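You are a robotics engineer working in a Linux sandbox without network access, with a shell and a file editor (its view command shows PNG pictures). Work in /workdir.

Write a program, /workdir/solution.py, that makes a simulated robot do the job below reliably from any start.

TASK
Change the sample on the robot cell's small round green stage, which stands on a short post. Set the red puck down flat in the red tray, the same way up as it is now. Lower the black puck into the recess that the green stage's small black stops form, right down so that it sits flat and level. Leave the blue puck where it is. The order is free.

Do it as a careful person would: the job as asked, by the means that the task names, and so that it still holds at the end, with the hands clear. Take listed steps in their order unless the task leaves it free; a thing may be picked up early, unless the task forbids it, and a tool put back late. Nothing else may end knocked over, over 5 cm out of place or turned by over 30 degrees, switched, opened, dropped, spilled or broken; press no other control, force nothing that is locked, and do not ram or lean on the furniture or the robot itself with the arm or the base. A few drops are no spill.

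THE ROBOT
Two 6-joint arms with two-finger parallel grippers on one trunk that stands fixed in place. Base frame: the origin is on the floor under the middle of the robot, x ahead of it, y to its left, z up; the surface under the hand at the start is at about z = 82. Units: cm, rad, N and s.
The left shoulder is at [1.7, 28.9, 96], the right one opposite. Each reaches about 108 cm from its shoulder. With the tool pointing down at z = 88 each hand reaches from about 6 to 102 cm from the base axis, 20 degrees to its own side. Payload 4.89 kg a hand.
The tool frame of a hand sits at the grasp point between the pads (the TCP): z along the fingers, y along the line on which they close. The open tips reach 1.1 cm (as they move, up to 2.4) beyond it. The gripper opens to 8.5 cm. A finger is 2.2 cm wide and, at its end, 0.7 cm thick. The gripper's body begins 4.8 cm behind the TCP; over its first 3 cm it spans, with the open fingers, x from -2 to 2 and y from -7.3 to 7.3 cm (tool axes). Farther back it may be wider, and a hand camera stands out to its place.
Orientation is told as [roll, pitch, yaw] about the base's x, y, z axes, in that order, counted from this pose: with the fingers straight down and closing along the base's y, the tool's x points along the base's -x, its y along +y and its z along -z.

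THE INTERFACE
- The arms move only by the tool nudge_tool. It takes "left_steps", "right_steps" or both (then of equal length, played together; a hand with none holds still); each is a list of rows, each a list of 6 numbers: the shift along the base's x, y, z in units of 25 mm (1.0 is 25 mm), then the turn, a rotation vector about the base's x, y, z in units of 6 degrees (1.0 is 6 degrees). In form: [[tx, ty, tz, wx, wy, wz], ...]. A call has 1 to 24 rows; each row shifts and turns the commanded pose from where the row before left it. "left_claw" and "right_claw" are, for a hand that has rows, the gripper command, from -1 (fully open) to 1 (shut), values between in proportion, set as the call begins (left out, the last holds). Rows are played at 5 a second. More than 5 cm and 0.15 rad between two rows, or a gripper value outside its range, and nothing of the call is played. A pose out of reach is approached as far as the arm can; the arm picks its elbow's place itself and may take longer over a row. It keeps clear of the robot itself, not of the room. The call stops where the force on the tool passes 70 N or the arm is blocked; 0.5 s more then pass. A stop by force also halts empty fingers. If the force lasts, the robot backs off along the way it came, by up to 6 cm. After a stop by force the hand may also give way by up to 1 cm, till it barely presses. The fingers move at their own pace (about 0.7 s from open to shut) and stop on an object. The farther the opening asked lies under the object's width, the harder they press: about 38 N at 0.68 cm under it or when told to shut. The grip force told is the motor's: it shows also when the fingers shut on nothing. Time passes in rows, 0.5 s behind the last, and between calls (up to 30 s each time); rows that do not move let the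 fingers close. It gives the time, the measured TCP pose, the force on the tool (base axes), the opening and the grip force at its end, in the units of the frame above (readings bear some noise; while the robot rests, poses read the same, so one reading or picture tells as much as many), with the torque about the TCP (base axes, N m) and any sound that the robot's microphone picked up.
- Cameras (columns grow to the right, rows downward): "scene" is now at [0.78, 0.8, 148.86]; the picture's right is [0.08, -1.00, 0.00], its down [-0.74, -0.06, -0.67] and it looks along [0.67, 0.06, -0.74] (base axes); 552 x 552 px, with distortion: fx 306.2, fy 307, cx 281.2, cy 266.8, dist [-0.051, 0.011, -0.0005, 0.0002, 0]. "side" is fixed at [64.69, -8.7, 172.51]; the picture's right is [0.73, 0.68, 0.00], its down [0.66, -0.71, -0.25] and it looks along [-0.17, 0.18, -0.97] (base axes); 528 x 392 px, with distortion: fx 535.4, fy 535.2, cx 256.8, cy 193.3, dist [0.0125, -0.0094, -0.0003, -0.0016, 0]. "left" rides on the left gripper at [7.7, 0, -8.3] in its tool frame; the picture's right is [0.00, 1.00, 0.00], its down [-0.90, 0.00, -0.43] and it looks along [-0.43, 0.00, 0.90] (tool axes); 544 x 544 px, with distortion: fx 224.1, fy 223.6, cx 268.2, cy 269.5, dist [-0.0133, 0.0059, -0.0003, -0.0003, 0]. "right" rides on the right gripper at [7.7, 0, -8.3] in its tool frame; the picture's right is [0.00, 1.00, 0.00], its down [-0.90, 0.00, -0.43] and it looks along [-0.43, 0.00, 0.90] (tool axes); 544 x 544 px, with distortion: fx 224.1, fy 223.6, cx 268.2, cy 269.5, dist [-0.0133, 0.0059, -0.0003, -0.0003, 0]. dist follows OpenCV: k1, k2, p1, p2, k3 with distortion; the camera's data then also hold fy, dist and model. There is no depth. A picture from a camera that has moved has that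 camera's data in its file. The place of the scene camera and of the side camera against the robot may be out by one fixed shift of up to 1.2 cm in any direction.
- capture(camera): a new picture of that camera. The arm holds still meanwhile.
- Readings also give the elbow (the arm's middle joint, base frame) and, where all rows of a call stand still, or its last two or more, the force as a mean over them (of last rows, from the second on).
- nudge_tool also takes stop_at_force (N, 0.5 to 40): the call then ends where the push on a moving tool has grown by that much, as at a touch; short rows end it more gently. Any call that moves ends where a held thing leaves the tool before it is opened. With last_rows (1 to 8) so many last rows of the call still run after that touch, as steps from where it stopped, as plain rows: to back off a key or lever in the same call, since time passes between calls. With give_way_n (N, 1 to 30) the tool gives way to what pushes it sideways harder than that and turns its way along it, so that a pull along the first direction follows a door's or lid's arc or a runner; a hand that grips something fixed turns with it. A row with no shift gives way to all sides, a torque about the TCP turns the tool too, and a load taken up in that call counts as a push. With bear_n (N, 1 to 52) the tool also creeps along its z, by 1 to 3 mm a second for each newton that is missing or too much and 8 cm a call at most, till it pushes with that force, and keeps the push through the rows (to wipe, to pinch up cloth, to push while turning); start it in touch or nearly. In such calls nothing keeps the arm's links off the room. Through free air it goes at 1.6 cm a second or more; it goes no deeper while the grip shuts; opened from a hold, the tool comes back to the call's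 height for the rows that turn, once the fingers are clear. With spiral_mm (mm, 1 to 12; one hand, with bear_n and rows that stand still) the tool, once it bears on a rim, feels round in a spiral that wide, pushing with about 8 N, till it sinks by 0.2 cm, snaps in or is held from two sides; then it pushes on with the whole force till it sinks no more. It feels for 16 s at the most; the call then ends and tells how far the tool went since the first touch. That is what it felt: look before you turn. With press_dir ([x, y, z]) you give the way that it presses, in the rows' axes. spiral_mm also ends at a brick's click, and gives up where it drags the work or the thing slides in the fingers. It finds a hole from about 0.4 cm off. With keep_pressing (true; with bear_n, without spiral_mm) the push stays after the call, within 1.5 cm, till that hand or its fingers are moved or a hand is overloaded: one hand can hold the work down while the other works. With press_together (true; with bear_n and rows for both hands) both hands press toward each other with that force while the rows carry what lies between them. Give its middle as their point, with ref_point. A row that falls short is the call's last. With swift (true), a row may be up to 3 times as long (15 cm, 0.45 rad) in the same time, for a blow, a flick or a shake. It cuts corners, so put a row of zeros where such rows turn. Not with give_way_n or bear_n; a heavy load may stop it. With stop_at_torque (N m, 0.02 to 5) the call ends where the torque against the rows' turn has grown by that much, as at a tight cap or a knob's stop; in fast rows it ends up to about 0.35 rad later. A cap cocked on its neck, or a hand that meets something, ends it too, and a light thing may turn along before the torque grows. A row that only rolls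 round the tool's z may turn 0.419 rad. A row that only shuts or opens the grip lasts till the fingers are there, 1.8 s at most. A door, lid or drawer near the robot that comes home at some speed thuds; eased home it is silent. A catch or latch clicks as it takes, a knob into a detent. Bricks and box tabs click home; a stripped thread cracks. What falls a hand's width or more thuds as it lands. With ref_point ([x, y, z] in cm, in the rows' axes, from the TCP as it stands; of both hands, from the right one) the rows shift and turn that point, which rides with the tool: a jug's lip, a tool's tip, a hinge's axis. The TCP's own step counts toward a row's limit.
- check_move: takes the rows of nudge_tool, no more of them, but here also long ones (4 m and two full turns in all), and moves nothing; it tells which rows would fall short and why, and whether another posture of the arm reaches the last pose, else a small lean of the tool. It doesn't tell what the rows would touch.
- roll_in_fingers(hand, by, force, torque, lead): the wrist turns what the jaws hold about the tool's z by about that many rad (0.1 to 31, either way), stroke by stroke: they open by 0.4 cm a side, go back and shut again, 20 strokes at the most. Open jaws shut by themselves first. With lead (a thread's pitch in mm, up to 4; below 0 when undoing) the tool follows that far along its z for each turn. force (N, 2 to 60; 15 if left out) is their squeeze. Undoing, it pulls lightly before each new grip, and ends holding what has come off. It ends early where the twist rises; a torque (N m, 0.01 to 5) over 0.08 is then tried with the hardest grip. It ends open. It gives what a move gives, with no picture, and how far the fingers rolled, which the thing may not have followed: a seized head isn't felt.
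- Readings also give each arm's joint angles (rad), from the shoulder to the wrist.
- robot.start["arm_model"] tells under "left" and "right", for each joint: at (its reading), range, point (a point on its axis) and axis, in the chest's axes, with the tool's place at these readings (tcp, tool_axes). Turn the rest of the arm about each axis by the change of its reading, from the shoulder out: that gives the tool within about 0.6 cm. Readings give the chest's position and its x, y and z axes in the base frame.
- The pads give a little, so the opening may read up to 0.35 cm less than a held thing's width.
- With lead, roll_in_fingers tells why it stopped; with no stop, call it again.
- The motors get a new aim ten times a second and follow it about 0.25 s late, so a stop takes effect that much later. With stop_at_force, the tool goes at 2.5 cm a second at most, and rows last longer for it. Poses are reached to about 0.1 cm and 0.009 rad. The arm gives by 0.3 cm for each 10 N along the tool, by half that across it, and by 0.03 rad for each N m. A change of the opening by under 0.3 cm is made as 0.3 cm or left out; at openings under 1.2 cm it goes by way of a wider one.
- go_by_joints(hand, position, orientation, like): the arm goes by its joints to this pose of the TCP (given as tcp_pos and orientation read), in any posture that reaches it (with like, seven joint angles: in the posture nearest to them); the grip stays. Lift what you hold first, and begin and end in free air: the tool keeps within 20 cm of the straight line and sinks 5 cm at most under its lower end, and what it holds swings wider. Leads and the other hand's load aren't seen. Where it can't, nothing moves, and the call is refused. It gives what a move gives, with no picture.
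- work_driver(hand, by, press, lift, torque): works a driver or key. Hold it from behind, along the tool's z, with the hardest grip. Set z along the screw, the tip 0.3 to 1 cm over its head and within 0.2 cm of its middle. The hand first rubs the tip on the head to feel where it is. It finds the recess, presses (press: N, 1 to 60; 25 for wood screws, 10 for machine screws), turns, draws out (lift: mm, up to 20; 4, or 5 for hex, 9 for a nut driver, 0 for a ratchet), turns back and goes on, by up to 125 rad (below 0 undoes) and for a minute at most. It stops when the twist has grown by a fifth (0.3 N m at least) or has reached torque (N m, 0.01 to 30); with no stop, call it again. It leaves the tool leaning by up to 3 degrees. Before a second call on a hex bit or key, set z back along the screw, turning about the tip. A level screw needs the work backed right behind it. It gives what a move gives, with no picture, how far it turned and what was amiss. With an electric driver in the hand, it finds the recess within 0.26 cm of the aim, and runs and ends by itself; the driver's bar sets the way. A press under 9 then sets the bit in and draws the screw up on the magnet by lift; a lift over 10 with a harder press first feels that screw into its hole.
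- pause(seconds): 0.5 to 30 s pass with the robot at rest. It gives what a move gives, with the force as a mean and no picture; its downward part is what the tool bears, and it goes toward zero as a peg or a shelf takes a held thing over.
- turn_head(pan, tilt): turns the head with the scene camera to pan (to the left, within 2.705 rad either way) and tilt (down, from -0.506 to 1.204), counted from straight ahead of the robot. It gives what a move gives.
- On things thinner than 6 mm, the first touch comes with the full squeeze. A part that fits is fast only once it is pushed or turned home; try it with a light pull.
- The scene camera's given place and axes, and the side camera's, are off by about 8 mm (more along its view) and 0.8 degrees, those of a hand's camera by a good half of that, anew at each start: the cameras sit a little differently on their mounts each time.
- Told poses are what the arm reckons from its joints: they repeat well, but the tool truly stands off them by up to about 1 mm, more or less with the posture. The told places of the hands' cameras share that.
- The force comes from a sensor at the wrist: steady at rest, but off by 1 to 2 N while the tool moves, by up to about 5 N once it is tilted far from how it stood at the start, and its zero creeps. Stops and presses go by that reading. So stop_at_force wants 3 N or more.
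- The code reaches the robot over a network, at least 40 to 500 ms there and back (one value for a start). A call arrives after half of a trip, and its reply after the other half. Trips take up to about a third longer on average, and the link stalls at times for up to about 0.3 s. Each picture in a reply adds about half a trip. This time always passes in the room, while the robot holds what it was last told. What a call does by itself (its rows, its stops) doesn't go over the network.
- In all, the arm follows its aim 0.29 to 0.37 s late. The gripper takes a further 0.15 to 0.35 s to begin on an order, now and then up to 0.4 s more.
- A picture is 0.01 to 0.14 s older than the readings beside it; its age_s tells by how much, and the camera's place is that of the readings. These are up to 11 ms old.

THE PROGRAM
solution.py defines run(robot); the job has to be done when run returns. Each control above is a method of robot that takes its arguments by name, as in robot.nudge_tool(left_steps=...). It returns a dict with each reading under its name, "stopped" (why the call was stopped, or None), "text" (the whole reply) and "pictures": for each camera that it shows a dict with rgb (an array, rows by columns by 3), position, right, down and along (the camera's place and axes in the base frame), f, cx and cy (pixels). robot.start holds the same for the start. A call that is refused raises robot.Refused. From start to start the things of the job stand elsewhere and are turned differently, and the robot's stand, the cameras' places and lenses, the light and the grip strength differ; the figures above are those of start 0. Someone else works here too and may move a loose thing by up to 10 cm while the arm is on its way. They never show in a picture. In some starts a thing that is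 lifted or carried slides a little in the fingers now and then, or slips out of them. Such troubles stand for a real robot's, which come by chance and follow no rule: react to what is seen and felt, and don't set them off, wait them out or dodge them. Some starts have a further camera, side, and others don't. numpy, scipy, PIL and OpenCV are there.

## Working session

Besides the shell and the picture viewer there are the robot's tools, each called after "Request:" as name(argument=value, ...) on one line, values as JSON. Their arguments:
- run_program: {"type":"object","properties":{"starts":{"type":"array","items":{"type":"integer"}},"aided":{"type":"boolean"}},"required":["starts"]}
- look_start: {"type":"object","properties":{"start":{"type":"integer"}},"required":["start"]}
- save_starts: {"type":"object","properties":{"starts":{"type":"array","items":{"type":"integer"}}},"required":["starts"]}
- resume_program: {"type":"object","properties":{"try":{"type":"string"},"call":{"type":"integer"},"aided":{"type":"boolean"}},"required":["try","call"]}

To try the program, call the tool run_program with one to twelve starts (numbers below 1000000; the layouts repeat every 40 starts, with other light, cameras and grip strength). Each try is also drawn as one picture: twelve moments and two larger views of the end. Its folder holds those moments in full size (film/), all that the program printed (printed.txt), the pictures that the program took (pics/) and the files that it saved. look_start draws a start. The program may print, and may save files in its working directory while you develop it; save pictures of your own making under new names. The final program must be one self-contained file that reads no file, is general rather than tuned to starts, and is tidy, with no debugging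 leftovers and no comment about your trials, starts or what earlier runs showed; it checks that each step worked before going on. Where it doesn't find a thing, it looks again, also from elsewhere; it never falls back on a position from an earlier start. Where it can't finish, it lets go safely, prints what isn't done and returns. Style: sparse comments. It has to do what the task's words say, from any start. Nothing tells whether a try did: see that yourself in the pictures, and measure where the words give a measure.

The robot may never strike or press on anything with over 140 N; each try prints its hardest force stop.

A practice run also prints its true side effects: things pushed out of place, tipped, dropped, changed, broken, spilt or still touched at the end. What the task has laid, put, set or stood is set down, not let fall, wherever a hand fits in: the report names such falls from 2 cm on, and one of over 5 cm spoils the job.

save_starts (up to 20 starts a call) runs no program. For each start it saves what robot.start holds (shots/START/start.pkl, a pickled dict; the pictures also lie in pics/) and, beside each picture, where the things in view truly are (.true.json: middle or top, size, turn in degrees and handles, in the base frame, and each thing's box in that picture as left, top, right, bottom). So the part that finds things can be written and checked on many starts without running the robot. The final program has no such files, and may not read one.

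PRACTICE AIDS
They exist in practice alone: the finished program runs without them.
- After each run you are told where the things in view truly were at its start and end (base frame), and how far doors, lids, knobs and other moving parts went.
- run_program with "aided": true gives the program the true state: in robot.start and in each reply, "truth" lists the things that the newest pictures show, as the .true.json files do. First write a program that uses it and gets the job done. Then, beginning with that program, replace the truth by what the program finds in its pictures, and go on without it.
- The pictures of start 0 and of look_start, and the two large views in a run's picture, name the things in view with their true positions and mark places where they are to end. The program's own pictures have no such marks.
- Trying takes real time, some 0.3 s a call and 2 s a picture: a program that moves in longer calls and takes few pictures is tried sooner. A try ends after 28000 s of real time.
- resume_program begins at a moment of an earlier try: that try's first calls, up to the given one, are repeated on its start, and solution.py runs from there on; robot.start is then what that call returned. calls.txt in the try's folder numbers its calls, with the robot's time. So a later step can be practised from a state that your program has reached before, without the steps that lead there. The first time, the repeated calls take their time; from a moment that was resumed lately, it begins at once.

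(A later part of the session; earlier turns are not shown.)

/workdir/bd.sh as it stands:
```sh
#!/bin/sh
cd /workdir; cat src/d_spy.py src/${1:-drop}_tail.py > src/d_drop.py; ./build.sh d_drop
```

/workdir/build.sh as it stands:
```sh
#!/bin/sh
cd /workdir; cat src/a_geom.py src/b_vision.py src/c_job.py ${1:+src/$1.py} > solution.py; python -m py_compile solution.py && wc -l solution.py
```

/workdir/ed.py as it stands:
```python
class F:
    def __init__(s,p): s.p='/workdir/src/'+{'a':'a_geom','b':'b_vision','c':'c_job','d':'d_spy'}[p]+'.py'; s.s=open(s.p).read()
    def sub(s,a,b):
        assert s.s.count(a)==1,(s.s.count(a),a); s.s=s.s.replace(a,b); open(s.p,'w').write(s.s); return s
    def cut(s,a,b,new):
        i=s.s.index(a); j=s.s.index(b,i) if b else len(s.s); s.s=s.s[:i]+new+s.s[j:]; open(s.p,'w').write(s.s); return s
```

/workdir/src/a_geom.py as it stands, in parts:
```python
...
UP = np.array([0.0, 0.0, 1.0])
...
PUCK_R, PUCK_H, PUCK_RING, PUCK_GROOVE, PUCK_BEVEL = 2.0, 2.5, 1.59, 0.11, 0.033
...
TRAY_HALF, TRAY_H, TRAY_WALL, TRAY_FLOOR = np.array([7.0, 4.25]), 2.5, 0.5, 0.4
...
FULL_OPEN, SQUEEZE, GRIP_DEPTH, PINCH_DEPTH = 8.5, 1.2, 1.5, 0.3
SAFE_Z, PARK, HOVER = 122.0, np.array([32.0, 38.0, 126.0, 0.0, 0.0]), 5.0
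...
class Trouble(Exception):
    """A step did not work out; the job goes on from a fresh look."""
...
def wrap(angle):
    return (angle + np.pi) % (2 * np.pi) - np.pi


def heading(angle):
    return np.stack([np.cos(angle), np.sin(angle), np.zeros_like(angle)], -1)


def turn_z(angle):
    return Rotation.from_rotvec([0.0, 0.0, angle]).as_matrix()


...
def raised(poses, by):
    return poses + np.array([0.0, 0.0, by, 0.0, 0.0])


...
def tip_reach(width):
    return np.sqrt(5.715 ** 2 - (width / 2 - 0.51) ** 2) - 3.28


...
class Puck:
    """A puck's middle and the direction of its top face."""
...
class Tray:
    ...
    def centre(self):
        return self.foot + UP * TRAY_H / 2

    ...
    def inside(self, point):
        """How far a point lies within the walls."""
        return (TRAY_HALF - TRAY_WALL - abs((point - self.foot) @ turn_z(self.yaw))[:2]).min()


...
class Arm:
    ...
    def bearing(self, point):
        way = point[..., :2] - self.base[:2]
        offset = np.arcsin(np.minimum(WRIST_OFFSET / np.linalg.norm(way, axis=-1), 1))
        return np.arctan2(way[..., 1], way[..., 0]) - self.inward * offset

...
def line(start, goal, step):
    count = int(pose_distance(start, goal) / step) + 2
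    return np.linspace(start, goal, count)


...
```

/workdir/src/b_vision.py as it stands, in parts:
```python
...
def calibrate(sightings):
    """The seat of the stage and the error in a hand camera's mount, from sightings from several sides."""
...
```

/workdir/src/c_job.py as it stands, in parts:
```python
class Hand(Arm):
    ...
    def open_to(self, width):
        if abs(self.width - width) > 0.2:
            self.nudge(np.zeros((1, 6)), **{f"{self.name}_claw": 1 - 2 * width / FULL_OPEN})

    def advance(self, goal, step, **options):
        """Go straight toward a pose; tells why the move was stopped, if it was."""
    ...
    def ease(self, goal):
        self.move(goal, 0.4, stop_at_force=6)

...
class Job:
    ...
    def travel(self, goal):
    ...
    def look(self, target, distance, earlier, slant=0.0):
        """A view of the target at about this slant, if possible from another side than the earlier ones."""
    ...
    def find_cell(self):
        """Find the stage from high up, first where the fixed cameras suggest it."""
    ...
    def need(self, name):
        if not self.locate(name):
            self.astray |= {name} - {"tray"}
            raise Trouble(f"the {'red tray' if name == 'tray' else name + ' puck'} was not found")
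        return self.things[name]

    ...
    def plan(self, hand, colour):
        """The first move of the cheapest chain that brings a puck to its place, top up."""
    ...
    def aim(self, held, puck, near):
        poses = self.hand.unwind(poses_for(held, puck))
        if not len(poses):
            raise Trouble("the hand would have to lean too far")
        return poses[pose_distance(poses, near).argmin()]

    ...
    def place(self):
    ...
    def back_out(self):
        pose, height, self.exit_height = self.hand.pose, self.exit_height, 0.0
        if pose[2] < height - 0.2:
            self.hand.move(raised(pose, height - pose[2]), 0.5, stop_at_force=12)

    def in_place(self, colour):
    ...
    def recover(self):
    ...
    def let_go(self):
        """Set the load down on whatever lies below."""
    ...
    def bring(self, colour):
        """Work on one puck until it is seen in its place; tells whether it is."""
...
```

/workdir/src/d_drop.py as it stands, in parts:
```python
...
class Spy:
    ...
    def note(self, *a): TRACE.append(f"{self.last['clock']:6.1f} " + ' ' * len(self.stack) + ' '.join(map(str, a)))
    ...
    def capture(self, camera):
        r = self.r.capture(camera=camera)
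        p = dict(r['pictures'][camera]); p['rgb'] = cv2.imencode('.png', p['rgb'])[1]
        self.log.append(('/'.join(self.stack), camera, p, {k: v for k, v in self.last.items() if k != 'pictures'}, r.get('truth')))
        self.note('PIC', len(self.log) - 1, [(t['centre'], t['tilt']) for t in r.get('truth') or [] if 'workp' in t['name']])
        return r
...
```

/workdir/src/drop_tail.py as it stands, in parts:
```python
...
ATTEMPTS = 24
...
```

```bash
cd /workdir && cat src/b_vision.py
```

```text
class View:
    """One picture with its camera; width is the opening of the fingers that show in it."""

    def __init__(self, picture, width=None):
        self.told_eye = np.array(picture["position"], float)
        self.told_axes = np.stack([picture[k] for k in ("right", "down", "along")], 1)
        self.focal = np.array([picture["f"], picture.get("fy", picture["f"])])
        self.middle = np.array([picture["cx"], picture["cy"]])
        self.dist = picture.get("dist", np.zeros(5))
        self.width = width
        self.mount(np.zeros(6))
        rgb = np.asarray(picture["rgb"], np.float32) + 1
        upper = rgb[:len(rgb) * 3 // 5:3, ::3].reshape(-1, 3)
        paleness = upper.min(1) / upper.max(1)
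        self.rgb = rgb / np.median(upper[paleness >= np.median(paleness)], 0)
        self.images = {}

    def mount(self, error):
        """Correct the told place by a shift and a turn in the camera's own axes."""
        self.eye = self.told_eye + self.told_axes @ error[:3]
        self.axes = self.told_axes @ Rotation.from_rotvec(error[3:]).as_matrix()
        return self

    def excess(self, colour):
        weights = np.where(np.arange(3) == CHANNELS.index(colour), 1.0, -0.5).astype(np.float32)
        return cv2.GaussianBlur(self.rgb @ weights, (0, 0), 0.8)

    def image(self, colour):
        """A picture that is bright where things have this colour."""
        if colour not in self.images:
            rgb = cv2.GaussianBlur(self.rgb, (0, 0), 0.8)
            if colour == "black":
                self.images[colour] = -0.5 * np.log(rgb.max(2) + 0.08)
            else:
                k = CHANNELS.index(colour)
                excess = rgb[..., k] - np.delete(rgb, k, 2).max(2)
                self.images[colour] = np.sqrt(np.maximum(excess, 0) / np.maximum(rgb[..., k], 0.5) ** 0.5 + 0.05)
        return self.images[colour]

    def edges(self, blur):
        """Edges as vectors at twice their angle, and thin dark lines; both are evened out to a strength near 1."""
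        if blur not in self.images:
            shade = cv2.GaussianBlur(2 * np.sqrt(self.rgb + 0.05), (0, 0), blur)
            gx, gy = (cv2.Sobel(shade, cv2.CV_32F, *order, scale=1 / 8) for order in ((1, 0), (0, 1)))
            twice, bend = ((gx + 1j * gy) ** 2).mean(2), cv2.Laplacian(shade.mean(2), cv2.CV_32F)
            size, around = np.sqrt(abs(twice)) + 1e-6, disc(2.5 * blur).astype(np.uint8)
            twice /= size * (cv2.dilate(size, around) + 0.006 / blur ** 0.5)
            self.images[blur] = np.dstack([twice.real, twice.imag]), bend / (cv2.dilate(abs(bend), around) + 0.015)
        return self.images[blur]

    def scale(self, point):
        return self.focal[0] / max((point - self.eye) @ self.axes[:, 2], 1.0)

    def centred(self, point):
        return unit(point - self.eye) @ self.axes[:, 2] > 0.85 and self.scale(point) > 8

    def project(self, points):
        local = (points - self.eye) @ self.axes
        flat = np.clip(local[..., :2] / np.maximum(local[..., 2:], 0.01), -2, 2)
        x, y = flat[..., 0], flat[..., 1]
        k1, k2, p1, p2, k3 = self.dist
        r2 = x * x + y * y
        radial = 1 + r2 * (k1 + r2 * (k2 + r2 * k3))
        bent = np.stack([x * radial + 2 * p1 * x * y + p2 * (r2 + 2 * x * x),
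                         y * radial + 2 * p2 * x * y + p1 * (r2 + 2 * y * y)], -1)
        return bent * self.focal + self.middle

    def shows(self, points, solids=()):
        pixels = self.project(points)
        shown = ((pixels > 4) & (pixels < np.array(self.rgb.shape[1::-1]) - 5)).all(-1)
        if self.width is not None:
            shown &= past_fingers((pixels - self.middle) / self.focal, self.width)
        return shown & in_sight(self.eye, points, solids) if len(solids) else shown

    def coloured(self, colour, points):
        rgb = sample(cv2.GaussianBlur(self.rgb, (0, 0), 1.5), self.project(points))
        tint = np.ptp(rgb, axis=-1) / (rgb.max(-1) + 0.15)
        return tint < 0.22 if colour == "black" else (tint > 0.22) & (rgb.argmax(-1) == CHANNELS.index(colour))


def past_fingers(slopes, width):
    across, down = abs(slopes[..., 0]), slopes[..., 1]
    inner = width / 2 / 12.6
    return (down < 0.64) & ((down < 0.1 + 0.5 * np.maximum(across - inner - 0.15, 0)) | (across < inner + 0.12 * down - 0.02))


def sample(image, pixels):
    flat = pixels.reshape(-1, 2).astype(np.float32)
    padded = np.resize(flat, (len(flat) // 512 + 1, 512, 2))
    values = cv2.remap(image, padded, None, cv2.INTER_LINEAR, borderMode=cv2.BORDER_REPLICATE)
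    return values.reshape(-1, *image.shape[2:])[:len(flat)].reshape(pixels.shape[:-1] + image.shape[2:])


def disc(radius, size=None):
    size = int(np.ceil(size or radius))
    return (np.hypot(*np.mgrid[-size:size + 1, -size:size + 1]) <= radius).astype(np.float32)


class TopView:
    """A picture redrawn on a level plane."""

    def __init__(self, view, cell, area, step, height, solids=()):
        self.step = step
        self.points = cell.points(area, step, height).reshape(len(np.arange(area[0], area[1], step)), -1, 3)
        self.view, self.pixels = view, view.project(self.points)
        self.valid = view.shows(self.points).astype(np.float32)
        if len(solids):
            free = in_sight(view.eye, self.points[::3, ::3], solids).repeat(3, 0).repeat(3, 1)
            self.valid *= free[:self.valid.shape[0], :self.valid.shape[1]]

    def image(self, colour):
        return sample(self.view.image(colour), self.pixels)

    def mean(self, image, kernel):
        """Mean of the shown pixels under the kernel, and the share of it that is shown."""
        share, total = (cv2.filter2D(i, -1, kernel / kernel.sum(), borderType=cv2.BORDER_CONSTANT)
                        for i in (self.valid, image * self.valid))
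        return total / np.maximum(share, 0.02), share

    def contrast(self, image, inner, near, far):
        inside, shown = self.mean(image, disc(inner / self.step))
        outside, around = self.mean(image, disc(far / self.step) - disc(near / self.step, far / self.step))
        return np.where((shown > 0.55) & (around > 0.25), inside - outside, 0)

    def peaks(self, score, floor, count, points=None):
        tops = (score > floor) & (score >= cv2.dilate(score, disc(2.0 / self.step).astype(np.uint8)))
        order = np.argsort(-score[tops])[:count]
        return list(zip(score[tops][order], (self.points if points is None else points)[tops][order]))


def stage_guesses(view, cell, area):
    """Round green patches at the height of the stage, best first."""
    top = TopView(view, cell, area, 0.4, STAGE_RISE)
    green = top.contrast(np.minimum(top.image("green"), 0.65), STAGE_R, STAGE_R + 0.8, STAGE_R + 2.6)
    loaded = np.minimum(np.maximum(top.image("green"), top.image("red")), 0.65)
    filled = top.contrast(loaded, STAGE_R, STAGE_R + 0.8, STAGE_R + 2.6)
    return top.peaks(np.where(green > 0.02, green + filled, 0).astype(np.float32), 0.12, 3)


def slot_direction(views, cell):
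    """The direction of the table's slots that points away from the robot."""
    angles = np.radians(np.arange(-90, 90, 0.25)) + np.arctan2(cell.foot[1], cell.foot[0])
    power = np.zeros(len(angles))
    for view in views:
        top = TopView(view, cell, (-24, 24, -24, 24), 0.5, 0.0)
        dark, offsets = top.image("black"), (top.points - cell.foot)[top.valid > 0]
        ripple = np.clip(dark - top.mean(dark, disc(SLOT_PITCH / 0.5))[0], -0.3, 0.3)[top.valid > 0]
        ripple *= np.maximum(1 - (offsets ** 2).sum(1) / 24 ** 2, 0)
        phase = (offsets @ heading(angles + np.pi / 2).T * 2 * np.pi / SLOT_PITCH).astype(np.float32)
        power += np.hypot(ripple @ np.cos(phase), ripple @ np.sin(phase))
    return angles[power.argmax()]


def cylinder_outline(radius, height):
    """Gives the silhouette, as points and tangents in the body's axes, for an eye in those axes."""
    radial = ring(UP, 64)
    tangent = np.cross(UP, radial)

    def outline(eye):
        wall = radial @ eye > radius
        parts = []
        for end in (-1, 1):
            keep = wall != (end * eye[2] > height / 2)
            parts.append(np.c_[radial[keep] * radius + UP * end * height / 2, tangent[keep]])
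        count = int(10 * height / radius * np.linalg.norm(unit(eye)[:2]))
        for k in np.flatnonzero(wall != np.roll(wall, 1)):
            heights = np.linspace(-height / 2, height / 2, count + 2)[1:-1, None]
            parts.append(np.c_[radial[k] * radius + UP * heights, np.tile(UP, (count, 1))])
        return np.hsplit(np.concatenate(parts), 2)
    return outline


def box_outline(half):
    def outline(eye):
        parts = []
        for k in range(3):
            i, j = (k + 1) % 3, (k + 2) % 3
            for a, b in grid([-1, 1], [-1, 1]):
                if (a * eye[i] > half[i]) != (b * eye[j] > half[j]) and half[k] > 2:
                    edge = np.zeros((int(4 * half[k]), 6))
                    edge[:, k] = np.linspace(0.5 - half[k], half[k] - 0.5, len(edge))
                    edge[:, i], edge[:, j], edge[:, 3 + k] = a * half[i], b * half[j], 1
                    parts.append(edge)
        return np.hsplit(np.concatenate(parts), 2)
    return outline


def find_edges(image, pixels, normals, reach):
    """Where the image falls most steeply along each outward normal, and by how much."""
    offsets = np.arange(-reach - 0.5, reach + 1, 0.5)
    line_points = pixels[:, None] + normals[:, None] * offsets[:, None]
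    fall = sample(image, line_points - 1.25 * normals[:, None]) - sample(image, line_points + 1.25 * normals[:, None])
    before, at, after = fall[:, :-2], fall[:, 1:-1], fall[:, 2:]
    merit = np.where((at >= before) & (at > after), at, 0) * np.exp(-0.7 * (offsets[1:-1] / reach) ** 2)
    rows, best = np.arange(len(pixels)), merit.argmax(1)
    before, at, after = before[rows, best], at[rows, best], after[rows, best]
    shift = offsets[1:-1][best] + np.clip(0.25 * (after - before) / np.maximum(2 * at - before - after, 1e-6), -0.5, 0.5)
    return pixels + normals * shift[:, None], np.where(merit[rows, best] > 0, at, 0)


def fit_outline(view, image, outline, place, start, spread, reaches, solids):
    """Pull a body's silhouette onto the edges of an image in which it is bright.

    place(values) gives the body's middle and axes, start and spread are the values' prior, and
    reaches are the search lengths. Gives the values and the share of the silhouette on an edge.
    """
    values, spread = np.array(start), np.array(spread)

    def pixels_of(points, trial):
        middle, axes = place(trial)
        return view.project(middle + points @ axes.T)

    def misses(trial):
        return ((pixels_of(points, trial) - edges) * normals).sum(1)[falls > 0.04]

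    for reach in reaches:
        middle, axes = place(values)
        points, tangents = outline((view.eye - middle) @ axes)
        shown = view.shows(middle + points @ axes.T, solids)
        if shown.sum() < 16:
            return values, 0.0
        points, pixels = points[shown], pixels_of(points[shown], values)
        normals = unit(pixels_of(points + 0.05 * tangents[shown], values) - pixels)[:, ::-1] * [1, -1]
        normals *= np.sign(((pixels - view.project(middle)) * normals).sum(1))[:, None]
        span = max(2.0, round(reach * view.scale(middle)))
        edges, falls = find_edges(image, pixels, normals, span)
        for tolerance in np.maximum(0.7, span * np.array([0.5, 0.3, 0.2, 0.15])):
            miss = misses(values)
            slopes = np.stack([misses(values + 0.01 * step) - miss for step in np.diag(spread)], 1) / 0.01
            weights = 0.5 / (1 + (miss / tolerance) ** 2) ** 2
            system = slopes.T @ (slopes * weights[:, None]) + np.eye(len(values))
            values = values - spread * np.linalg.solve(system, slopes.T @ (weights * miss) + (values - start) / spread)
    return values, (abs(misses(values)) < 1.3).sum() / max(shown.sum(), 0.5 * len(shown))


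def find_stage(view, cell, area):
    """The seat of the stage as this view sees it, or None."""
    for _, guess in stage_guesses(view, cell, area):
        seat, support = fit_outline(view, view.excess("green"), cylinder_outline(STAGE_R, STAGE_THICK),
                                    lambda values: (values - UP * STAGE_THICK / 2, np.eye(3)), guess, [2, 2, 0.7],
                                    (1.0, 0.8, 0.5, 0.2), Puck(guess + UP * PUCK_H / 2).solids())
        if support > 0.65 and abs(seat[2] - guess[2]) < 2.5:
            return seat
    return None


def calibrate(sightings):
    """The seat of the stage and the error in a hand camera's mount, from sightings from several sides."""
    seen = [(view, (seat - view.eye) @ view.axes) for view, seat in sightings]
    start = np.r_[sightings[-1][1][:2], TABLE_Z + STAGE_RISE, np.zeros(6)]

    def misses(values):
        parts = [(values - start) / np.r_[9, 9, 0.03, [0.4] * 3, [0.006] * 3]]
        for view, local in seen:
            view.mount(values[3:])
            parts.append(((values[:3] - view.eye) @ view.axes - local) / [0.04, 0.04, 0.03 + (local[2] / 75) ** 2])
        return np.concatenate(parts)

    values = least_squares(misses, start, loss="soft_l1", x_scale="jac").x
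    return values[:3], values[3:], np.sqrt(np.mean(misses(values)[len(start):] ** 2))


def fit_tray(view, guess, solids):
    values, support = fit_outline(view, view.image("red"), box_outline(np.r_[TRAY_HALF, TRAY_H / 2] - 0.05),
                                  lambda values: (np.r_[values[:2], guess.centre[2]], turn_z(values[2])),
                                  np.r_[guess.centre[:2], guess.yaw], [2, 2, 0.3], (1.5, 1.0, 0.5, 0.25), solids)
    return Tray(np.r_[values[:2], guess.foot[2]], values[2]), support - 0.25


def find_tray(view, cell, solids):
    top = TopView(view, cell, TABLE_AREA, 0.4, TRAY_H / 2, solids)
    red = np.clip((top.image("red") - 0.33) / 0.1, 0, 1) * top.valid
    offsets = grid(*[np.arange(-24, 25) * 0.4] * 2, [0])
    guesses = []
    for yaw in np.radians(np.arange(0, 180, 10)):
        beyond = (abs(offsets @ turn_z(yaw))[:, :2] - TRAY_HALF).max(1).reshape(49, 49)
        inside, around = np.float32(beyond < 0), np.float32((beyond >= 0) & (beyond < 2))
        score = cv2.filter2D(2 * red - top.valid, -1, inside) - cv2.filter2D(red, -1, around)
        guesses += [(share, point, yaw) for share, point in top.peaks(score / inside.sum(), 0.2, 1)]
    guesses.sort(key=lambda guess: -guess[0])
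    fits = [fit_tray(view, Tray(point - UP * TRAY_H / 2, cell.yaw + yaw), solids) for _, point, yaw in guesses[:2]]
    return max(fits, key=lambda fit: fit[1], default=(None, 0.0))


def puck_edges(eye, centres, axes):
    """The edges that the eye sees of each puck, with tangents and weights, and the ring on its near face."""
    way = eye - centres
    face = axes * np.sign((way * axes).sum(1, keepdims=True))
    radial = way - face * (way * face).sum(1, keepdims=True)
    off_axis = np.linalg.norm(radial, axis=1, keepdims=True)
    flank, slant = np.arccos(PUCK_R / np.maximum(off_axis, PUCK_R)), off_axis / np.linalg.norm(way, axis=1)[:, None]
    rim = np.linspace(-np.pi, np.pi, 32, endpoint=False) + 0 * flank
    angles = np.c_[rim, flank * np.linspace(-0.9, 0.9, 14), flank * np.repeat([-1, 1], 3)][..., None]
    heights = np.r_[[1] * 32, [-1] * 14, [-0.6, 0.2, 0.6] * 2][:, None] * (PUCK_H / 2 - PUCK_BEVEL)
    radii = PUCK_R - np.r_[[1.5] * 46, [0.5] * 6][:, None] * PUCK_BEVEL
    outward = np.cos(angles) * unit(radial)[:, None] + np.sin(angles) * np.cross(face, unit(radial))[:, None]
    tangents = np.cross(face[:, None], outward)
    tangents[:, 46:] = face[:, None]
    far_rim = np.clip(4 * np.sqrt(np.maximum(1 - slant ** 2, 0)) - 0.6, 0.1, 1)
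    weights = np.c_[np.where(abs(rim) < flank, 0.6 * slant, far_rim), np.tile(flank / 1.5, 14), np.tile(slant * flank, 6)]
    grooves = (centres + face * (PUCK_H / 2 - 0.02))[:, None] + outward[:, :32] * PUCK_RING
    return centres[:, None] + face[:, None] * heights + outward * radii, tangents, weights, grooves


def puck_merit(view, colour, centres, axes, blur, solids=()):
    """For each pose, how well the outline meets edges of all directions, and how clearly the ring shows."""
    points, tangents, weights, grooves = puck_edges(view.eye, centres, axes)
    edges, lines = view.edges(blur)
    pixels = view.project(points)
    wanted = -(unit(view.project(points + 0.05 * tangents) - pixels) @ [1, 1j]) ** 2
    found = sample(edges, pixels) @ [1, 1j]
    hits = abs(found) * np.maximum((found * wanted.conj()).real / (abs(found) + 1e-6), 0) ** 3
    if colour == "black":
        dark, outward = view.image(colour), 1.5 * unit(pixels - view.project(centres)[:, None])
        hits *= np.where(sample(dark, pixels - outward) > sample(dark, pixels + outward), 1, 0.55)
    shown = view.shows(points, solids) * weights
    shown /= np.maximum(shown.sum(1), 0.75 * weights.sum(1))[:, None]
    outline = (hits * shown).sum(1)
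    # Slots and corners match a round outline in two or four directions only.
    angular = sum(abs(((hits - outline[:, None]) * wanted ** order * shown).sum(1)) for order in (1, 2))
    return outline - 0.7 * angular, sample(lines, view.project(grooves)).mean(1)


def refine_puck(views, colour, puck, freedoms, steps, cost=None):
    """Climb to the best match along the freedoms, each a shift and a change of the axis."""
    state, span = np.r_[puck.centre, puck.axis], 2 if len(freedoms) < 5 else 1
    moves = grid(*[np.arange(-span, span + 1)] * len(freedoms)) @ freedoms
    for step in steps:
        trials = state + moves * step
        trials[:, 3:] = unit(trials[:, 3:])
        merit = -cost(trials) if cost else 0.0
        for view in views:
            scale = view.scale(puck.centre)
            coarse = step * scale > 2
            outline, groove = puck_merit(view, colour, trials[:, :3], trials[:, 3:], 2.0 if coarse else 1.0)
            merit += (outline + groove * np.clip((scale - 7) / 10, 0, 0.5) * (not coarse)) / len(views)
        state = trials[merit.argmax()]
    return Puck(state[:3], state[3:]), merit.max()


def puck_match(view, colour, puck, solids):
    body = puck.centre + np.concatenate([ring(unit(view.eye - puck.centre), 12) * r for r in (0.6, 1.2)])
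    coloured = view.coloured(colour, body).mean() > 0.6
    (outline,), (groove,) = puck_merit(view, colour, puck.centre[None], puck.axis[None], 1.0, solids)
    return (outline + 0.3 * max(groove - 0.1, 0) * (not puck.lying)) * coloured


def fit_puck(views, colour, guess, solids):
    """Refine a guess at a resting puck, and tell how well it matches."""
    freedoms = list(np.eye(6)[:2]) + [np.r_[0, 0, 0, 0.5 * np.cross(UP, guess.axis)]] * int(guess.tilt > 0.25)
    puck, _ = refine_puck(views, colour, guess, np.array(freedoms), (0.2, 0.12, 0.08, 0.05, 0.025))
    return puck, np.mean([puck_match(view, colour, puck, solids) for view in views])


def measure_puck(views, colour, guesses, solids):
    """A puck's place and tilt from several views: resting on a face or on its side, unless they show otherwise."""
    steps = np.repeat([0.4, 0.22, 0.12, 0.06, 0.03], 3)
    fits = []
    for guess in guesses:
        freedoms = np.r_[np.eye(6)[:3], np.c_[np.zeros((2, 3)), 0.6 * np.array(rim_basis(guess.axis))]]
        fits += [refine_puck(views, colour, guess, freedoms, steps[first:]) for first in (0, 6)[:2 - bool(fits)]]
    free, _ = max(fits, key=lambda fit: fit[1])
    rest = Puck(np.r_[free.centre[:2], TABLE_Z], free.axis * (1 - UP if free.lying else UP))
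    rest.centre[2] = floor_under(rest.centre[None], solids, free.centre[2] - 0.8)[0] + rest.half_height
    propped = abs(free.tilt - rest.tilt) * PUCK_R + free.centre[2] - rest.centre[2]
    return fit_puck(views, colour, free if propped > 0.4 * (1 + free.lying) else rest, solids)


def top_end(views, puck):
    """The direction of a puck's top: that face has a ring, and the groove round the wall is nearer the other."""
    axis, circle = puck.axis * (1 if puck.axis[2] >= 0 else -1), ring(puck.axis, 72)
    signs = []
    for view in views:
        lines, sight = view.edges(1.0)[1], unit(view.eye - puck.centre)
        if puck.tilt > 1.1:
            wall = puck.centre + circle[circle @ sight > 0.3] * PUCK_R
            low, high = (sample(lines, view.project(wall + axis * by)) for by in (-PUCK_GROOVE, PUCK_GROOVE))
            signs.append((low - high).sum())
        elif sight @ axis > 0.5:
            signs.append(np.median(sample(lines, view.project(puck.centre + axis * PUCK_H / 2 + circle * PUCK_RING))) - 0.12)
    return axis if sum(signs) >= 0 else -axis


def find_puck(view, colour, cell, solids, area, axes):
    """The best match for a puck that rests on the table or on a low solid, with one of these axes."""
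    top = TopView(view, cell, area, 0.3, 0.0)
    floors = floor_under(top.points, solids, cell.seat[2])
    guesses = []
    for axis in axes:
        centres = np.dstack([top.points[..., :2], floors + Puck(UP, axis).half_height])
        likely = view.shows(centres) & view.coloured(colour, centres) & (gap(centres, solids) > 1.1)
        score = np.zeros(likely.shape, np.float32)
        if likely.any():
            parts = np.array_split(centres[likely], likely.sum() // 4000 + 1)
            score[likely] = np.concatenate([puck_merit(view, colour, part, axis[None], 2.0)[0] for part in parts])
        guesses += [(merit, Puck(centre, axis)) for merit, centre in top.peaks(score, 0.08, 8, centres)]
    guesses.sort(key=lambda guess: -guess[0])
    fits = [fit_puck([view], colour, guess, solids) for _, guess in guesses[:8 + len(axes)]]
    return max(fits, key=lambda fit: fit[1], default=(None, 0.0))


def fit_held(view, frame, expected):
    """The puck in the fingers, in the tool frame: it may have slid and turned between the pads."""
    place, axes = frame
    before, side = expected.placed(place, axes), axes[:, 1]
    sight = unit(before.centre - view.eye)
    across, turn = np.cross(side, sight), np.cross(side, before.axis)
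    pivot = -np.sign(sight @ before.axis) * PUCK_H / 2
    freedoms = np.array([np.r_[across, 0, 0, 0], np.r_[3 * sight, 0, 0, 0], 0.6 * np.r_[-pivot * turn, turn],
                         np.r_[0.5 * side, 0, 0, 0]])

    def cost(trials):
        shift = trials[:, :3] - before.centre
        odds = np.c_[shift @ np.cross(side, UP) / 0.25, np.maximum(shift[:, 2] / 0.25, -shift[:, 2] / 0.8),
                     np.linalg.norm(trials[:, 3:] - before.axis, axis=1) / 0.08]
        return np.log1p(odds ** 2) @ [0.025, 0.025, 0.06] + 0.01 * (shift @ side / 0.1) ** 2

    trials = np.r_[before.centre, before.axis] + grid(np.arange(-1.5, 1.5, 0.08), *[np.arange(-0.6, 0.61, 0.1)] * 2) @ freedoms[:3]
    merit = puck_merit(view, None, trials[:, :3], unit(trials[:, 3:]), 2.0)[0] - cost(trials)
    starts = [before] + [Puck(trial[:3], trial[3:]) for trial in trials[np.argsort(-merit)[:3]]]
    puck, merit = max((refine_puck([view], None, start, freedoms, (0.05, 0.04, 0.025, 0.012), cost) for start in starts),
                      key=lambda fit: fit[1])
    held = puck.seen_from(place, axes)
    return Puck(held.centre * [1, 0, 1], held.axis), merit
```

```bash
cd /workdir && cat > e40.py <<'EOF'
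from ed import F
a=F('a')
a.sub('''FULL_OPEN, SQUEEZE, GRIP_DEPTH, PINCH_DEPTH = 8.5, 1.2, 1.5, 0.3''','''FULL_OPEN, SQUEEZE, GRIP_DEPTH = 8.5, 1.2, 1.5''')
a.sub('''ATTEMPTS = 10
''','''PATIENCE, RETRIES = 16, 5
''')
a.sub('''    """A step did not work out; the job goes on from a fresh look."""
''','''    """A step did not work out; the job goes on from a fresh look."""
    weight = 1


class Impasse(Trouble):
    """Trouble that another try is less likely to mend."""
    weight = 5
''')
a.cut('''    # By what stands out over the tray's wall''','''def poses_for''','''    # By the faces of a lying puck, where they stand out over the tray's wall.
    return options + [(Puck(UP * (tip_reach(PUCK_H) + 0.45), [0, sign, 0]), 0.8) for sign in (-1, 1)]


''')
a.sub('''        """How far a point lies within the walls."""
        return (TRAY_HALF - TRAY_WALL - abs((point - self.foot) @ turn_z(self.yaw))[:2]).min()''','''        """How far a point lies within the end walls and within the side walls."""
        return TRAY_HALF - TRAY_WALL - abs((point - self.foot) @ turn_z(self.yaw))[:2]''')
c=F('c')
c.sub('''raise Trouble("the green stage was not found")''','''raise Impasse("the green stage was not found")''')
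c.sub('''raise Trouble("the views of the stage do not agree")''','''raise Impasse("the views of the stage do not agree")''')
c.sub('''raise Trouble(f"the {'red tray' if''','''raise Impasse(f"the {'red tray' if''')
c.sub('''raise Trouble(f"the place for the''','''raise Impasse(f"the place for the''')
c.sub('''raise Trouble(f"no hand can get''','''raise Impasse(f"no hand can get''')
c.sub('''raise Trouble(f"there is no room to set''','''raise Impasse(f"there is no room to set''')
c.sub('''        for _ in range(ATTEMPTS):
            move = self.choose_move''','''        for _ in range(RETRIES):
            move = self.choose_move''')
c.sub('''        for _ in range(ATTEMPTS):
            move = self.plan(self.hand, self.carried)''','''        for _ in range(RETRIES):
            move = self.plan(self.hand, self.carried)''')
c.sub('''inside(foot) > 1.0 and''','''inside(foot).min() > 1.0 and''')
c.sub('''    def pick(self, colour):
''','''    def cornered(self, puck):
        room = self.things["tray"].inside(puck.centre) if "tray" in self.things else np.zeros(2)
        return room.min() > 1.0 and room.max() < PUCK_R + 1.25 and puck.tilt < 0.2

    def draw_out(self, colour):
        """Pinch a cornered puck's rim, which stands out over the tray's wall, and slide it to the middle line."""
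        hand, tray, puck = self.hand, self.things["tray"], self.things[colour]
        across, self.opening = heading(tray.yaw + np.pi / 2), 2 * PUCK_R + 0.8
        held = Puck(UP * (tray.foot[2] + TRAY_H + tip_reach(self.opening) - puck.centre[2]), -UP)
        facing = hand.bearing(puck.centre)
        pose = np.r_[puck.centre + held.centre, facing + wrap(2 * (tray.yaw - facing)) / 2, 0.0]
        hand.open_to(self.opening)
        self.travel(raised(pose, HOVER))
        self.exit_height = pose[2] + HOVER
        del self.things[colour]
        hand.ease(raised(pose, 0.8))
        hand.advance(raised(pose, -0.3), 0.08, stop_at_force=3)
        pose = raised(hand.pose, tip_reach(2 * PUCK_R) - tip_reach(self.opening))
        hand.move(pose)
        hand.open_to(2 * PUCK_R - SQUEEZE)
        pose[:3] += across * ((tray.foot - puck.centre) @ across) + UP * 0.1
        hand.advance(pose, 0.25, stop_at_force=12)
        hand.open_to(self.opening)
        self.back_out()

    def pick(self, colour):
''')
c.cut('''        for _ in range(ATTEMPTS):
            try:''','''        if self.carried:
            self.let_go()''','''        patience = PATIENCE
        while patience > 0:
            try:
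                if self.cell is None:
                    self.find_cell()
                if not self.hand.calibrated:
                    self.calibrate()
                if not self.carried:
                    if self.in_place(colour):
                        return True
                    if self.cornered(self.need(colour)):
                        self.draw_out(colour)
                    self.pick(colour)
                self.place()
                patience -= 1
            except Trouble as trouble:
                print(f"Starting over with the {colour} puck: {trouble}.")
                patience -= trouble.weight
                self.recover()
''')
c.sub('''    # The second round makes sure that both pucks have stayed in place.
    done = {colour: job.bring(colour) for colour in ("red", "black") * 2}
''','''    done = {"red": True, "black": True}
    # The second round makes sure that both pucks have stayed in place.
    for colour in [*done] * 2:
        done[colour] = done[colour] and job.bring(colour)
''')
d=F('d')
d.sub('''if not l.startswith(('left', 'right', 'clock', 'chest', 'head'))]''','''if not l.startswith(('left', 'right', 'clock', 'chest', 'head')) and 'so far' not in l]''')
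d.sub('''        r = self.r.capture(camera=camera)
''','''        if len(self.log) > 170: raise RuntimeError('picture budget')
        r = self.r.capture(camera=camera)
''')
EOF
python e40.py; cat tplan3.py | head -50; cat t2.py | head -40; ls runs | tail -20
```

```text
from lib import *
exec(compile(open('src/c_job.py').read(),'src/c_job.py','exec'))
class R: pass
def job_of(s):
    d,th=load(s); r=R(); r.start=d; j=Job(r); c=j.cell=cell_of(f'start{s}')
    j.things={'tray':Tray(c.foot+turn_z(c.yaw)@[-5.87,-14.9,0],c.yaw+np.pi/2),'blue':Puck(c.foot+turn_z(c.yaw)@[9.7,-16.4,1.25])}
    return j
def chain(j,col,p,verbose=True,hands=1):
    j.things[col]=p; out=[]
    for k in range(6):
        t=time.time(); m=j.plan(j.hand,col); out.append(m.price)
        if verbose: print(f'  {m.price:.2f} held {m.held.centre}{m.held.axis} take {m.take} put {m.put} {m.goal.axis} {time.time()-t:.1f}s')
        if np.isinf(m.price) or any(np.allclose(g.centre,m.goal.centre) for g in j.goals(col)): break
        j.things[col]=m.goal
    return out
if __name__=='__main__':
    j=job_of(18); chain(j,'red',Puck(j.cell.seat+UP*1.25)); print()
    j.things['black']=Puck([84.9,-11.1,83.25]); chain(j,'red',Puck([72.53,-12.9,83.65],-UP)); print()
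    j=job_of(17); j.things['black']=Puck([73.5,-18.6,83.25]); chain(j,'red',Puck([64.3,-23.5,84.4],[.96,-.28,0])); print()
    chain(j,'black',Puck([73.5,-18.6,83.25]))
from tplan3 import *
rng=np.random.default_rng(int(sys.argv[1]))
for n in range(30):
    s=rng.integers(40); j=job_of(s); c=j.cell
    while True:
        ax=[UP,-UP,heading(rng.uniform(0,6.3)),heading(rng.uniform(0,6.3))][rng.integers(4)]
        loc=np.r_[rng.uniform([-10,-22],[-2,-8]),0] if n%2 else np.r_[rng.uniform([-20,-26],[22,15]),0]
        pt=c.foot+turn_z(c.yaw)@loc; p=Puck(pt,ax); p.centre[2]=floor_under(pt[None],j.solids(),83)[0]+p.half_height
        B=p.balls(); B=np.r_[B[:,:3],p.rim()]; g=gap(B[B[:,2]>p.centre[2]-p.half_height+.15],[x for x in j.solids() if x[7]>p.centre[2]-p.half_height+.1]).min()
        if g>0.05 and (g<0.6 or rng.random()<.25): break
    j.things['red']=p
    pr=[j.plan(h,'red') for h in (j.hand,j.spare)]
    print(s,loc[:2].round(1),'up' if ax[2]>.5 else 'down' if ax[2]<-.5 else 'lie',round(float(g),1),[round(float(m.price),1) for m in pr],pr[0].held.axis,flush=True)
007_start5
007_start6
007_start7
007_start8
007_start9
008_start16
008_start17
008_start18
008_start6
009_start16
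009_start17
009_start18
009_start6
010_start16
010_start17
010_start18
011_start11
011_start18
011_start19
011_start4
```

```bash
cd /workdir && cat > e41.py <<'EOF'
from ed import F
c=F('c')
c.sub('''        held = Puck(UP * (tray.foot[2] + TRAY_H + tip_reach(self.opening) - puck.centre[2]), -UP)
        facing = hand.bearing(puck.centre)
        pose = np.r_[puck.centre + held.centre, facing + wrap(2 * (tray.yaw - facing)) / 2, 0.0]
''','''        facing, height = hand.bearing(puck.centre), tray.foot[2] + TRAY_H + tip_reach(self.opening)
        pose = np.r_[puck.centre[:2], height, facing + wrap(2 * (tray.yaw - facing)) / 2, 0.0]
''')
F('d').sub("'let_go', 'swap_hands'","'let_go', 'draw_out'")
EOF
python e41.py; cat > src/corner_tail.py <<'EOF'
import os
DROPS = {'red': 2, 'black': 1}
RNG = np.random.default_rng(int.from_bytes(os.urandom(4), 'little'))
_carry = Job.carry
def carry(self):
    c = self.carried
    if DROPS[c]:
        DROPS[c] -= 1
        tray = self.need('tray')
        spot = Puck(tray.foot + turn_z(tray.yaw) @ (np.array([4.1, 1.35, 4.1]) * np.r_[RNG.choice([-1, 1], 2), 1]))
        pose = self.aim(self.held, spot, self.hand.pose)
        self.travel(raised(pose, 3)); self.hand.ease(pose); self.exit_height = pose[2] + 4
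        self.hand.open_to(self.held.width + 0.8)
        SPY.note('DROPPED', c, self.hand.pose)
        raise Trouble('dropped')
    return _carry(self)
Job.carry = carry
EOF
./bd.sh corner
```

```text
1406 solution.py
```

Request:
run_program(starts=[3,16], aided=true)

```text
start 3: the program ran to its end; ended at 942 s after 427 calls; force stops 0; side effects: none; picture: runs/012_start3/film.png
truly, at the start (base frame, cm): round workpiece middle [74.7, 7.0, 91.2], turned 4.0 degrees; reject tray top [69.8, -8.2, 82.4], turned 94.0 degrees; round workpiece middle [81.3, -16.7, 83.2], turned 126.0 degrees; first cell pick-up nest top [74.7, 7.0, 90.0], turned 4.0 degrees; first robot wrist middle [84.6, 29.3, 143.0], turned to 0.0 degrees (shut -100.0, open 30.0); reject tray middle [69.8, -8.2, 83.2], turned 94.0 degrees; first cell motors button middle [37.0, 19.2, 76.5], slid to -0.0 (shut 0.0, open 0.4); first cell teach button middle [37.3, 13.7, 76.5], slid to -0.0 (shut 0.0, open 0.4)
truly, at the end (base frame, cm): round workpiece middle [69.8, -8.1, 83.6], turned 106.0 degrees; reject tray top [69.8, -8.2, 82.4], turned 94.0 degrees; round workpiece middle [74.7, 7.0, 91.2], turned 141.0 degrees; first cell pick-up nest top [74.7, 7.0, 90.0], turned 4.0 degrees
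truly, parts that move: first robot wrist turns from -100 (shut) to 30 (open) degrees: 0 at the start, 0 to 0 on the way, 0 at the end; first cell motors button slides from 0 (shut) to 4 (open) mm: -0 at the start, -0 to -0 on the way, -0 at the end; first cell teach button slides from 0 (shut) to 4 (open) mm: -0 at the start, -0 to -0 on the way, -0 at the end; first robot turret turns from -70 (shut) to 70 (open) degrees: 0 at the start, 0 to 0 on the way, 0 at the end; first cell master button slides from 0 (shut) to 4 (open) mm: -0 at the start, -0 to -0 on the way, -0 at the end; first cell emergency stop slides from 0 (shut) to 10 (open) mm: 0 at the start, 0 to 0 on the way, 0 at the end; first cell start button slides from 0 (shut) to 4 (open) mm: -0 at the start, -0 to -0 on the way, -0 at the end; first cell home button slides from 0 (shut) to 4 (open) mm: -0 at the start, -0 to -0 on the way, -0 at the end
Starting over with the red puck: dropped.
Starting over with the red puck: the left hand did not arrive: stopped in row 13 (left hand): the force on the tool changed by as much as was asked.
Starting over with the red puck: the left hand did not arrive: stopped in row 13 (left hand): the force on the tool changed by as much as was asked.
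Starting over with the red puck: the left hand did not arrive: stopped in row 13 (left hand): the force on the tool changed by as much as was asked.
Starting over with the red puck: the left hand did not arrive: stopped in row 13 (left hand): the force on the tool changed by as much as was asked.
Starting over with the red puck: the left hand did not arrive: stopped in row 13 (left hand): the force on the tool changed by as much as was asked.
Starting over with the red puck: the left hand did not arrive: stopped in row 13 (left hand): the force on the tool changed by as much as was asked.
Starting over with the red puck: dropped.
Starting over with the red puck: the left hand did not arrive: stopped in row 4 (left hand): the held thing left the tool.
Starting over with the black puck: dropped.
The red puck sits flat in the red tray.
The black puck sits flat in the recess of the stage.

start 16: the program crashed; ended at 1240 s after 508 calls; force stops 0; side effects: none; picture: runs/012_start16/film.png
truly, at the start (base frame, cm): round workpiece middle [73.5, 9.8, 91.2], turned 6.0 degrees; reject tray top [69.2, -5.6, 82.4], turned 96.0 degrees; round workpiece middle [81.9, 1.0, 83.2], turned 98.0 degrees; first cell pick-up nest top [73.5, 9.8, 90.0], turned 6.0 degrees; reject tray middle [69.2, -5.6, 83.2], turned 96.0 degrees; first robot wrist middle [82.5, 32.5, 143.0], turned to 0.0 degrees (shut -100.0, open 30.0); first cell motors button middle [35.3, 20.5, 76.5], slid to -0.0 (shut 0.0, open 0.4); first cell teach button middle [35.9, 15.0, 76.5], slid to -0.0 (shut 0.0, open 0.4); first cell master button middle [39.0, 7.0, 76.5], slid to -0.0 (shut 0.0, open 0.4); first cell emergency stop middle [32.8, 6.4, 78.8], slid to 0.0 (shut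 0.0, open 1.0)
truly, at the end (base frame, cm): round workpiece middle [69.1, -5.6, 83.6], turned 67.0 degrees; reject tray top [69.2, -5.6, 82.4], turned 96.0 degrees; round workpiece middle [69.5, -9.8, 83.6], turned 105.0 degrees; first cell pick-up nest top [73.5, 9.8, 90.0], turned 6.0 degrees; round workpiece middle [84.8, -5.5, 83.2], turned 31.0 degrees; reject tray middle [69.2, -5.6, 83.2], turned 96.0 degrees; teach pendant middle [104.1, 1.5, 83.7], turned 3.0 degrees
truly, parts that move: first robot wrist turns from -100 (shut) to 30 (open) degrees: 0 at the start, 0 to 0 on the way, 0 at the end; first cell motors button slides from 0 (shut) to 4 (open) mm: -0 at the start, -0 to -0 on the way, -0 at the end; first cell teach button slides from 0 (shut) to 4 (open) mm: -0 at the start, -0 to -0 on the way, -0 at the end; first cell master button slides from 0 (shut) to 4 (open) mm: -0 at the start, -0 to -0 on the way, -0 at the end; first cell emergency stop slides from 0 (shut) to 10 (open) mm: 0 at the start, 0 to 0 on the way, 0 at the end; first robot turret turns from -70 (shut) to 70 (open) degrees: 0 at the start, 0 to 0 on the way, 0 at the end; first cell start button slides from 0 (shut) to 4 (open) mm: -0 at the start, -0 to -0 on the way, -0 at the end; first robot cell hand turntable turns from 0 (shut) to 360 (open) degrees: 0 at the start, 0 to 0 on the way, 0 at the end
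Starting over with the red puck: dropped.
Starting over with the red puck: dropped.
Starting over with the red puck: the left hand did not arrive: stopped in row 13 (left hand): the force on the tool changed by as much as was asked.
Starting over with the red puck: the left hand did not arrive: stopped in row 13 (left hand): the force on the tool changed by as much as was asked.
Starting over with the black puck: dropped.
Starting over with the black puck: the black puck was not found.
Starting over with the black puck: no hand can get at the black puck.
Starting over with the black puck: the fingers missed the black puck.
Traceback (most recent call last):
  File "solution.py", line 1387, in run
    try: _run(SPY)
         ~~~~^^^^^
  File "solution.py", line 1333, in run
    done[colour] = done[colour] and job.bring(colour)
                                    ~~~~~~~~~^^^^^^^^
  File "solution.py", line 1309, in bring
    if self.cornered(self.need(colour)):
                     ~~~~~~~~~^^^^^^^^
  File "solution.py", line 1061, in need
    if not self.locate(name):
           ~~~~~~~~~~~^^^^^^
  File "solution.py", line 1053, in locate
    seen, merit = self.search(self.look(spot, 23, earlier, 0.2), name)
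                              ~~~~~~~~~^^^^^^^^^^^^^^^^^^^^^^^^
  File "solution.py", line 973, in look
    return self.hand.view()
           ~~~~~~~~~~~~~~^^
  File "solution.py", line 905, in view
    return View(self.robot.capture(camera=self.name)["pictures"][self.name], self.width).mount(self.mount)
                ~~~~~~~~~~~~~~~~~~^^^^^^^^^^^^^^^^^^
  File "solution.py", line 1354, in capture
    if len(self.log) > 170: raise RuntimeError('picture budget')
                            ^^^^^^^^^^^^^^^^^^^^^^^^^^^^^^^^^^^^
RuntimeError: picture budget
```

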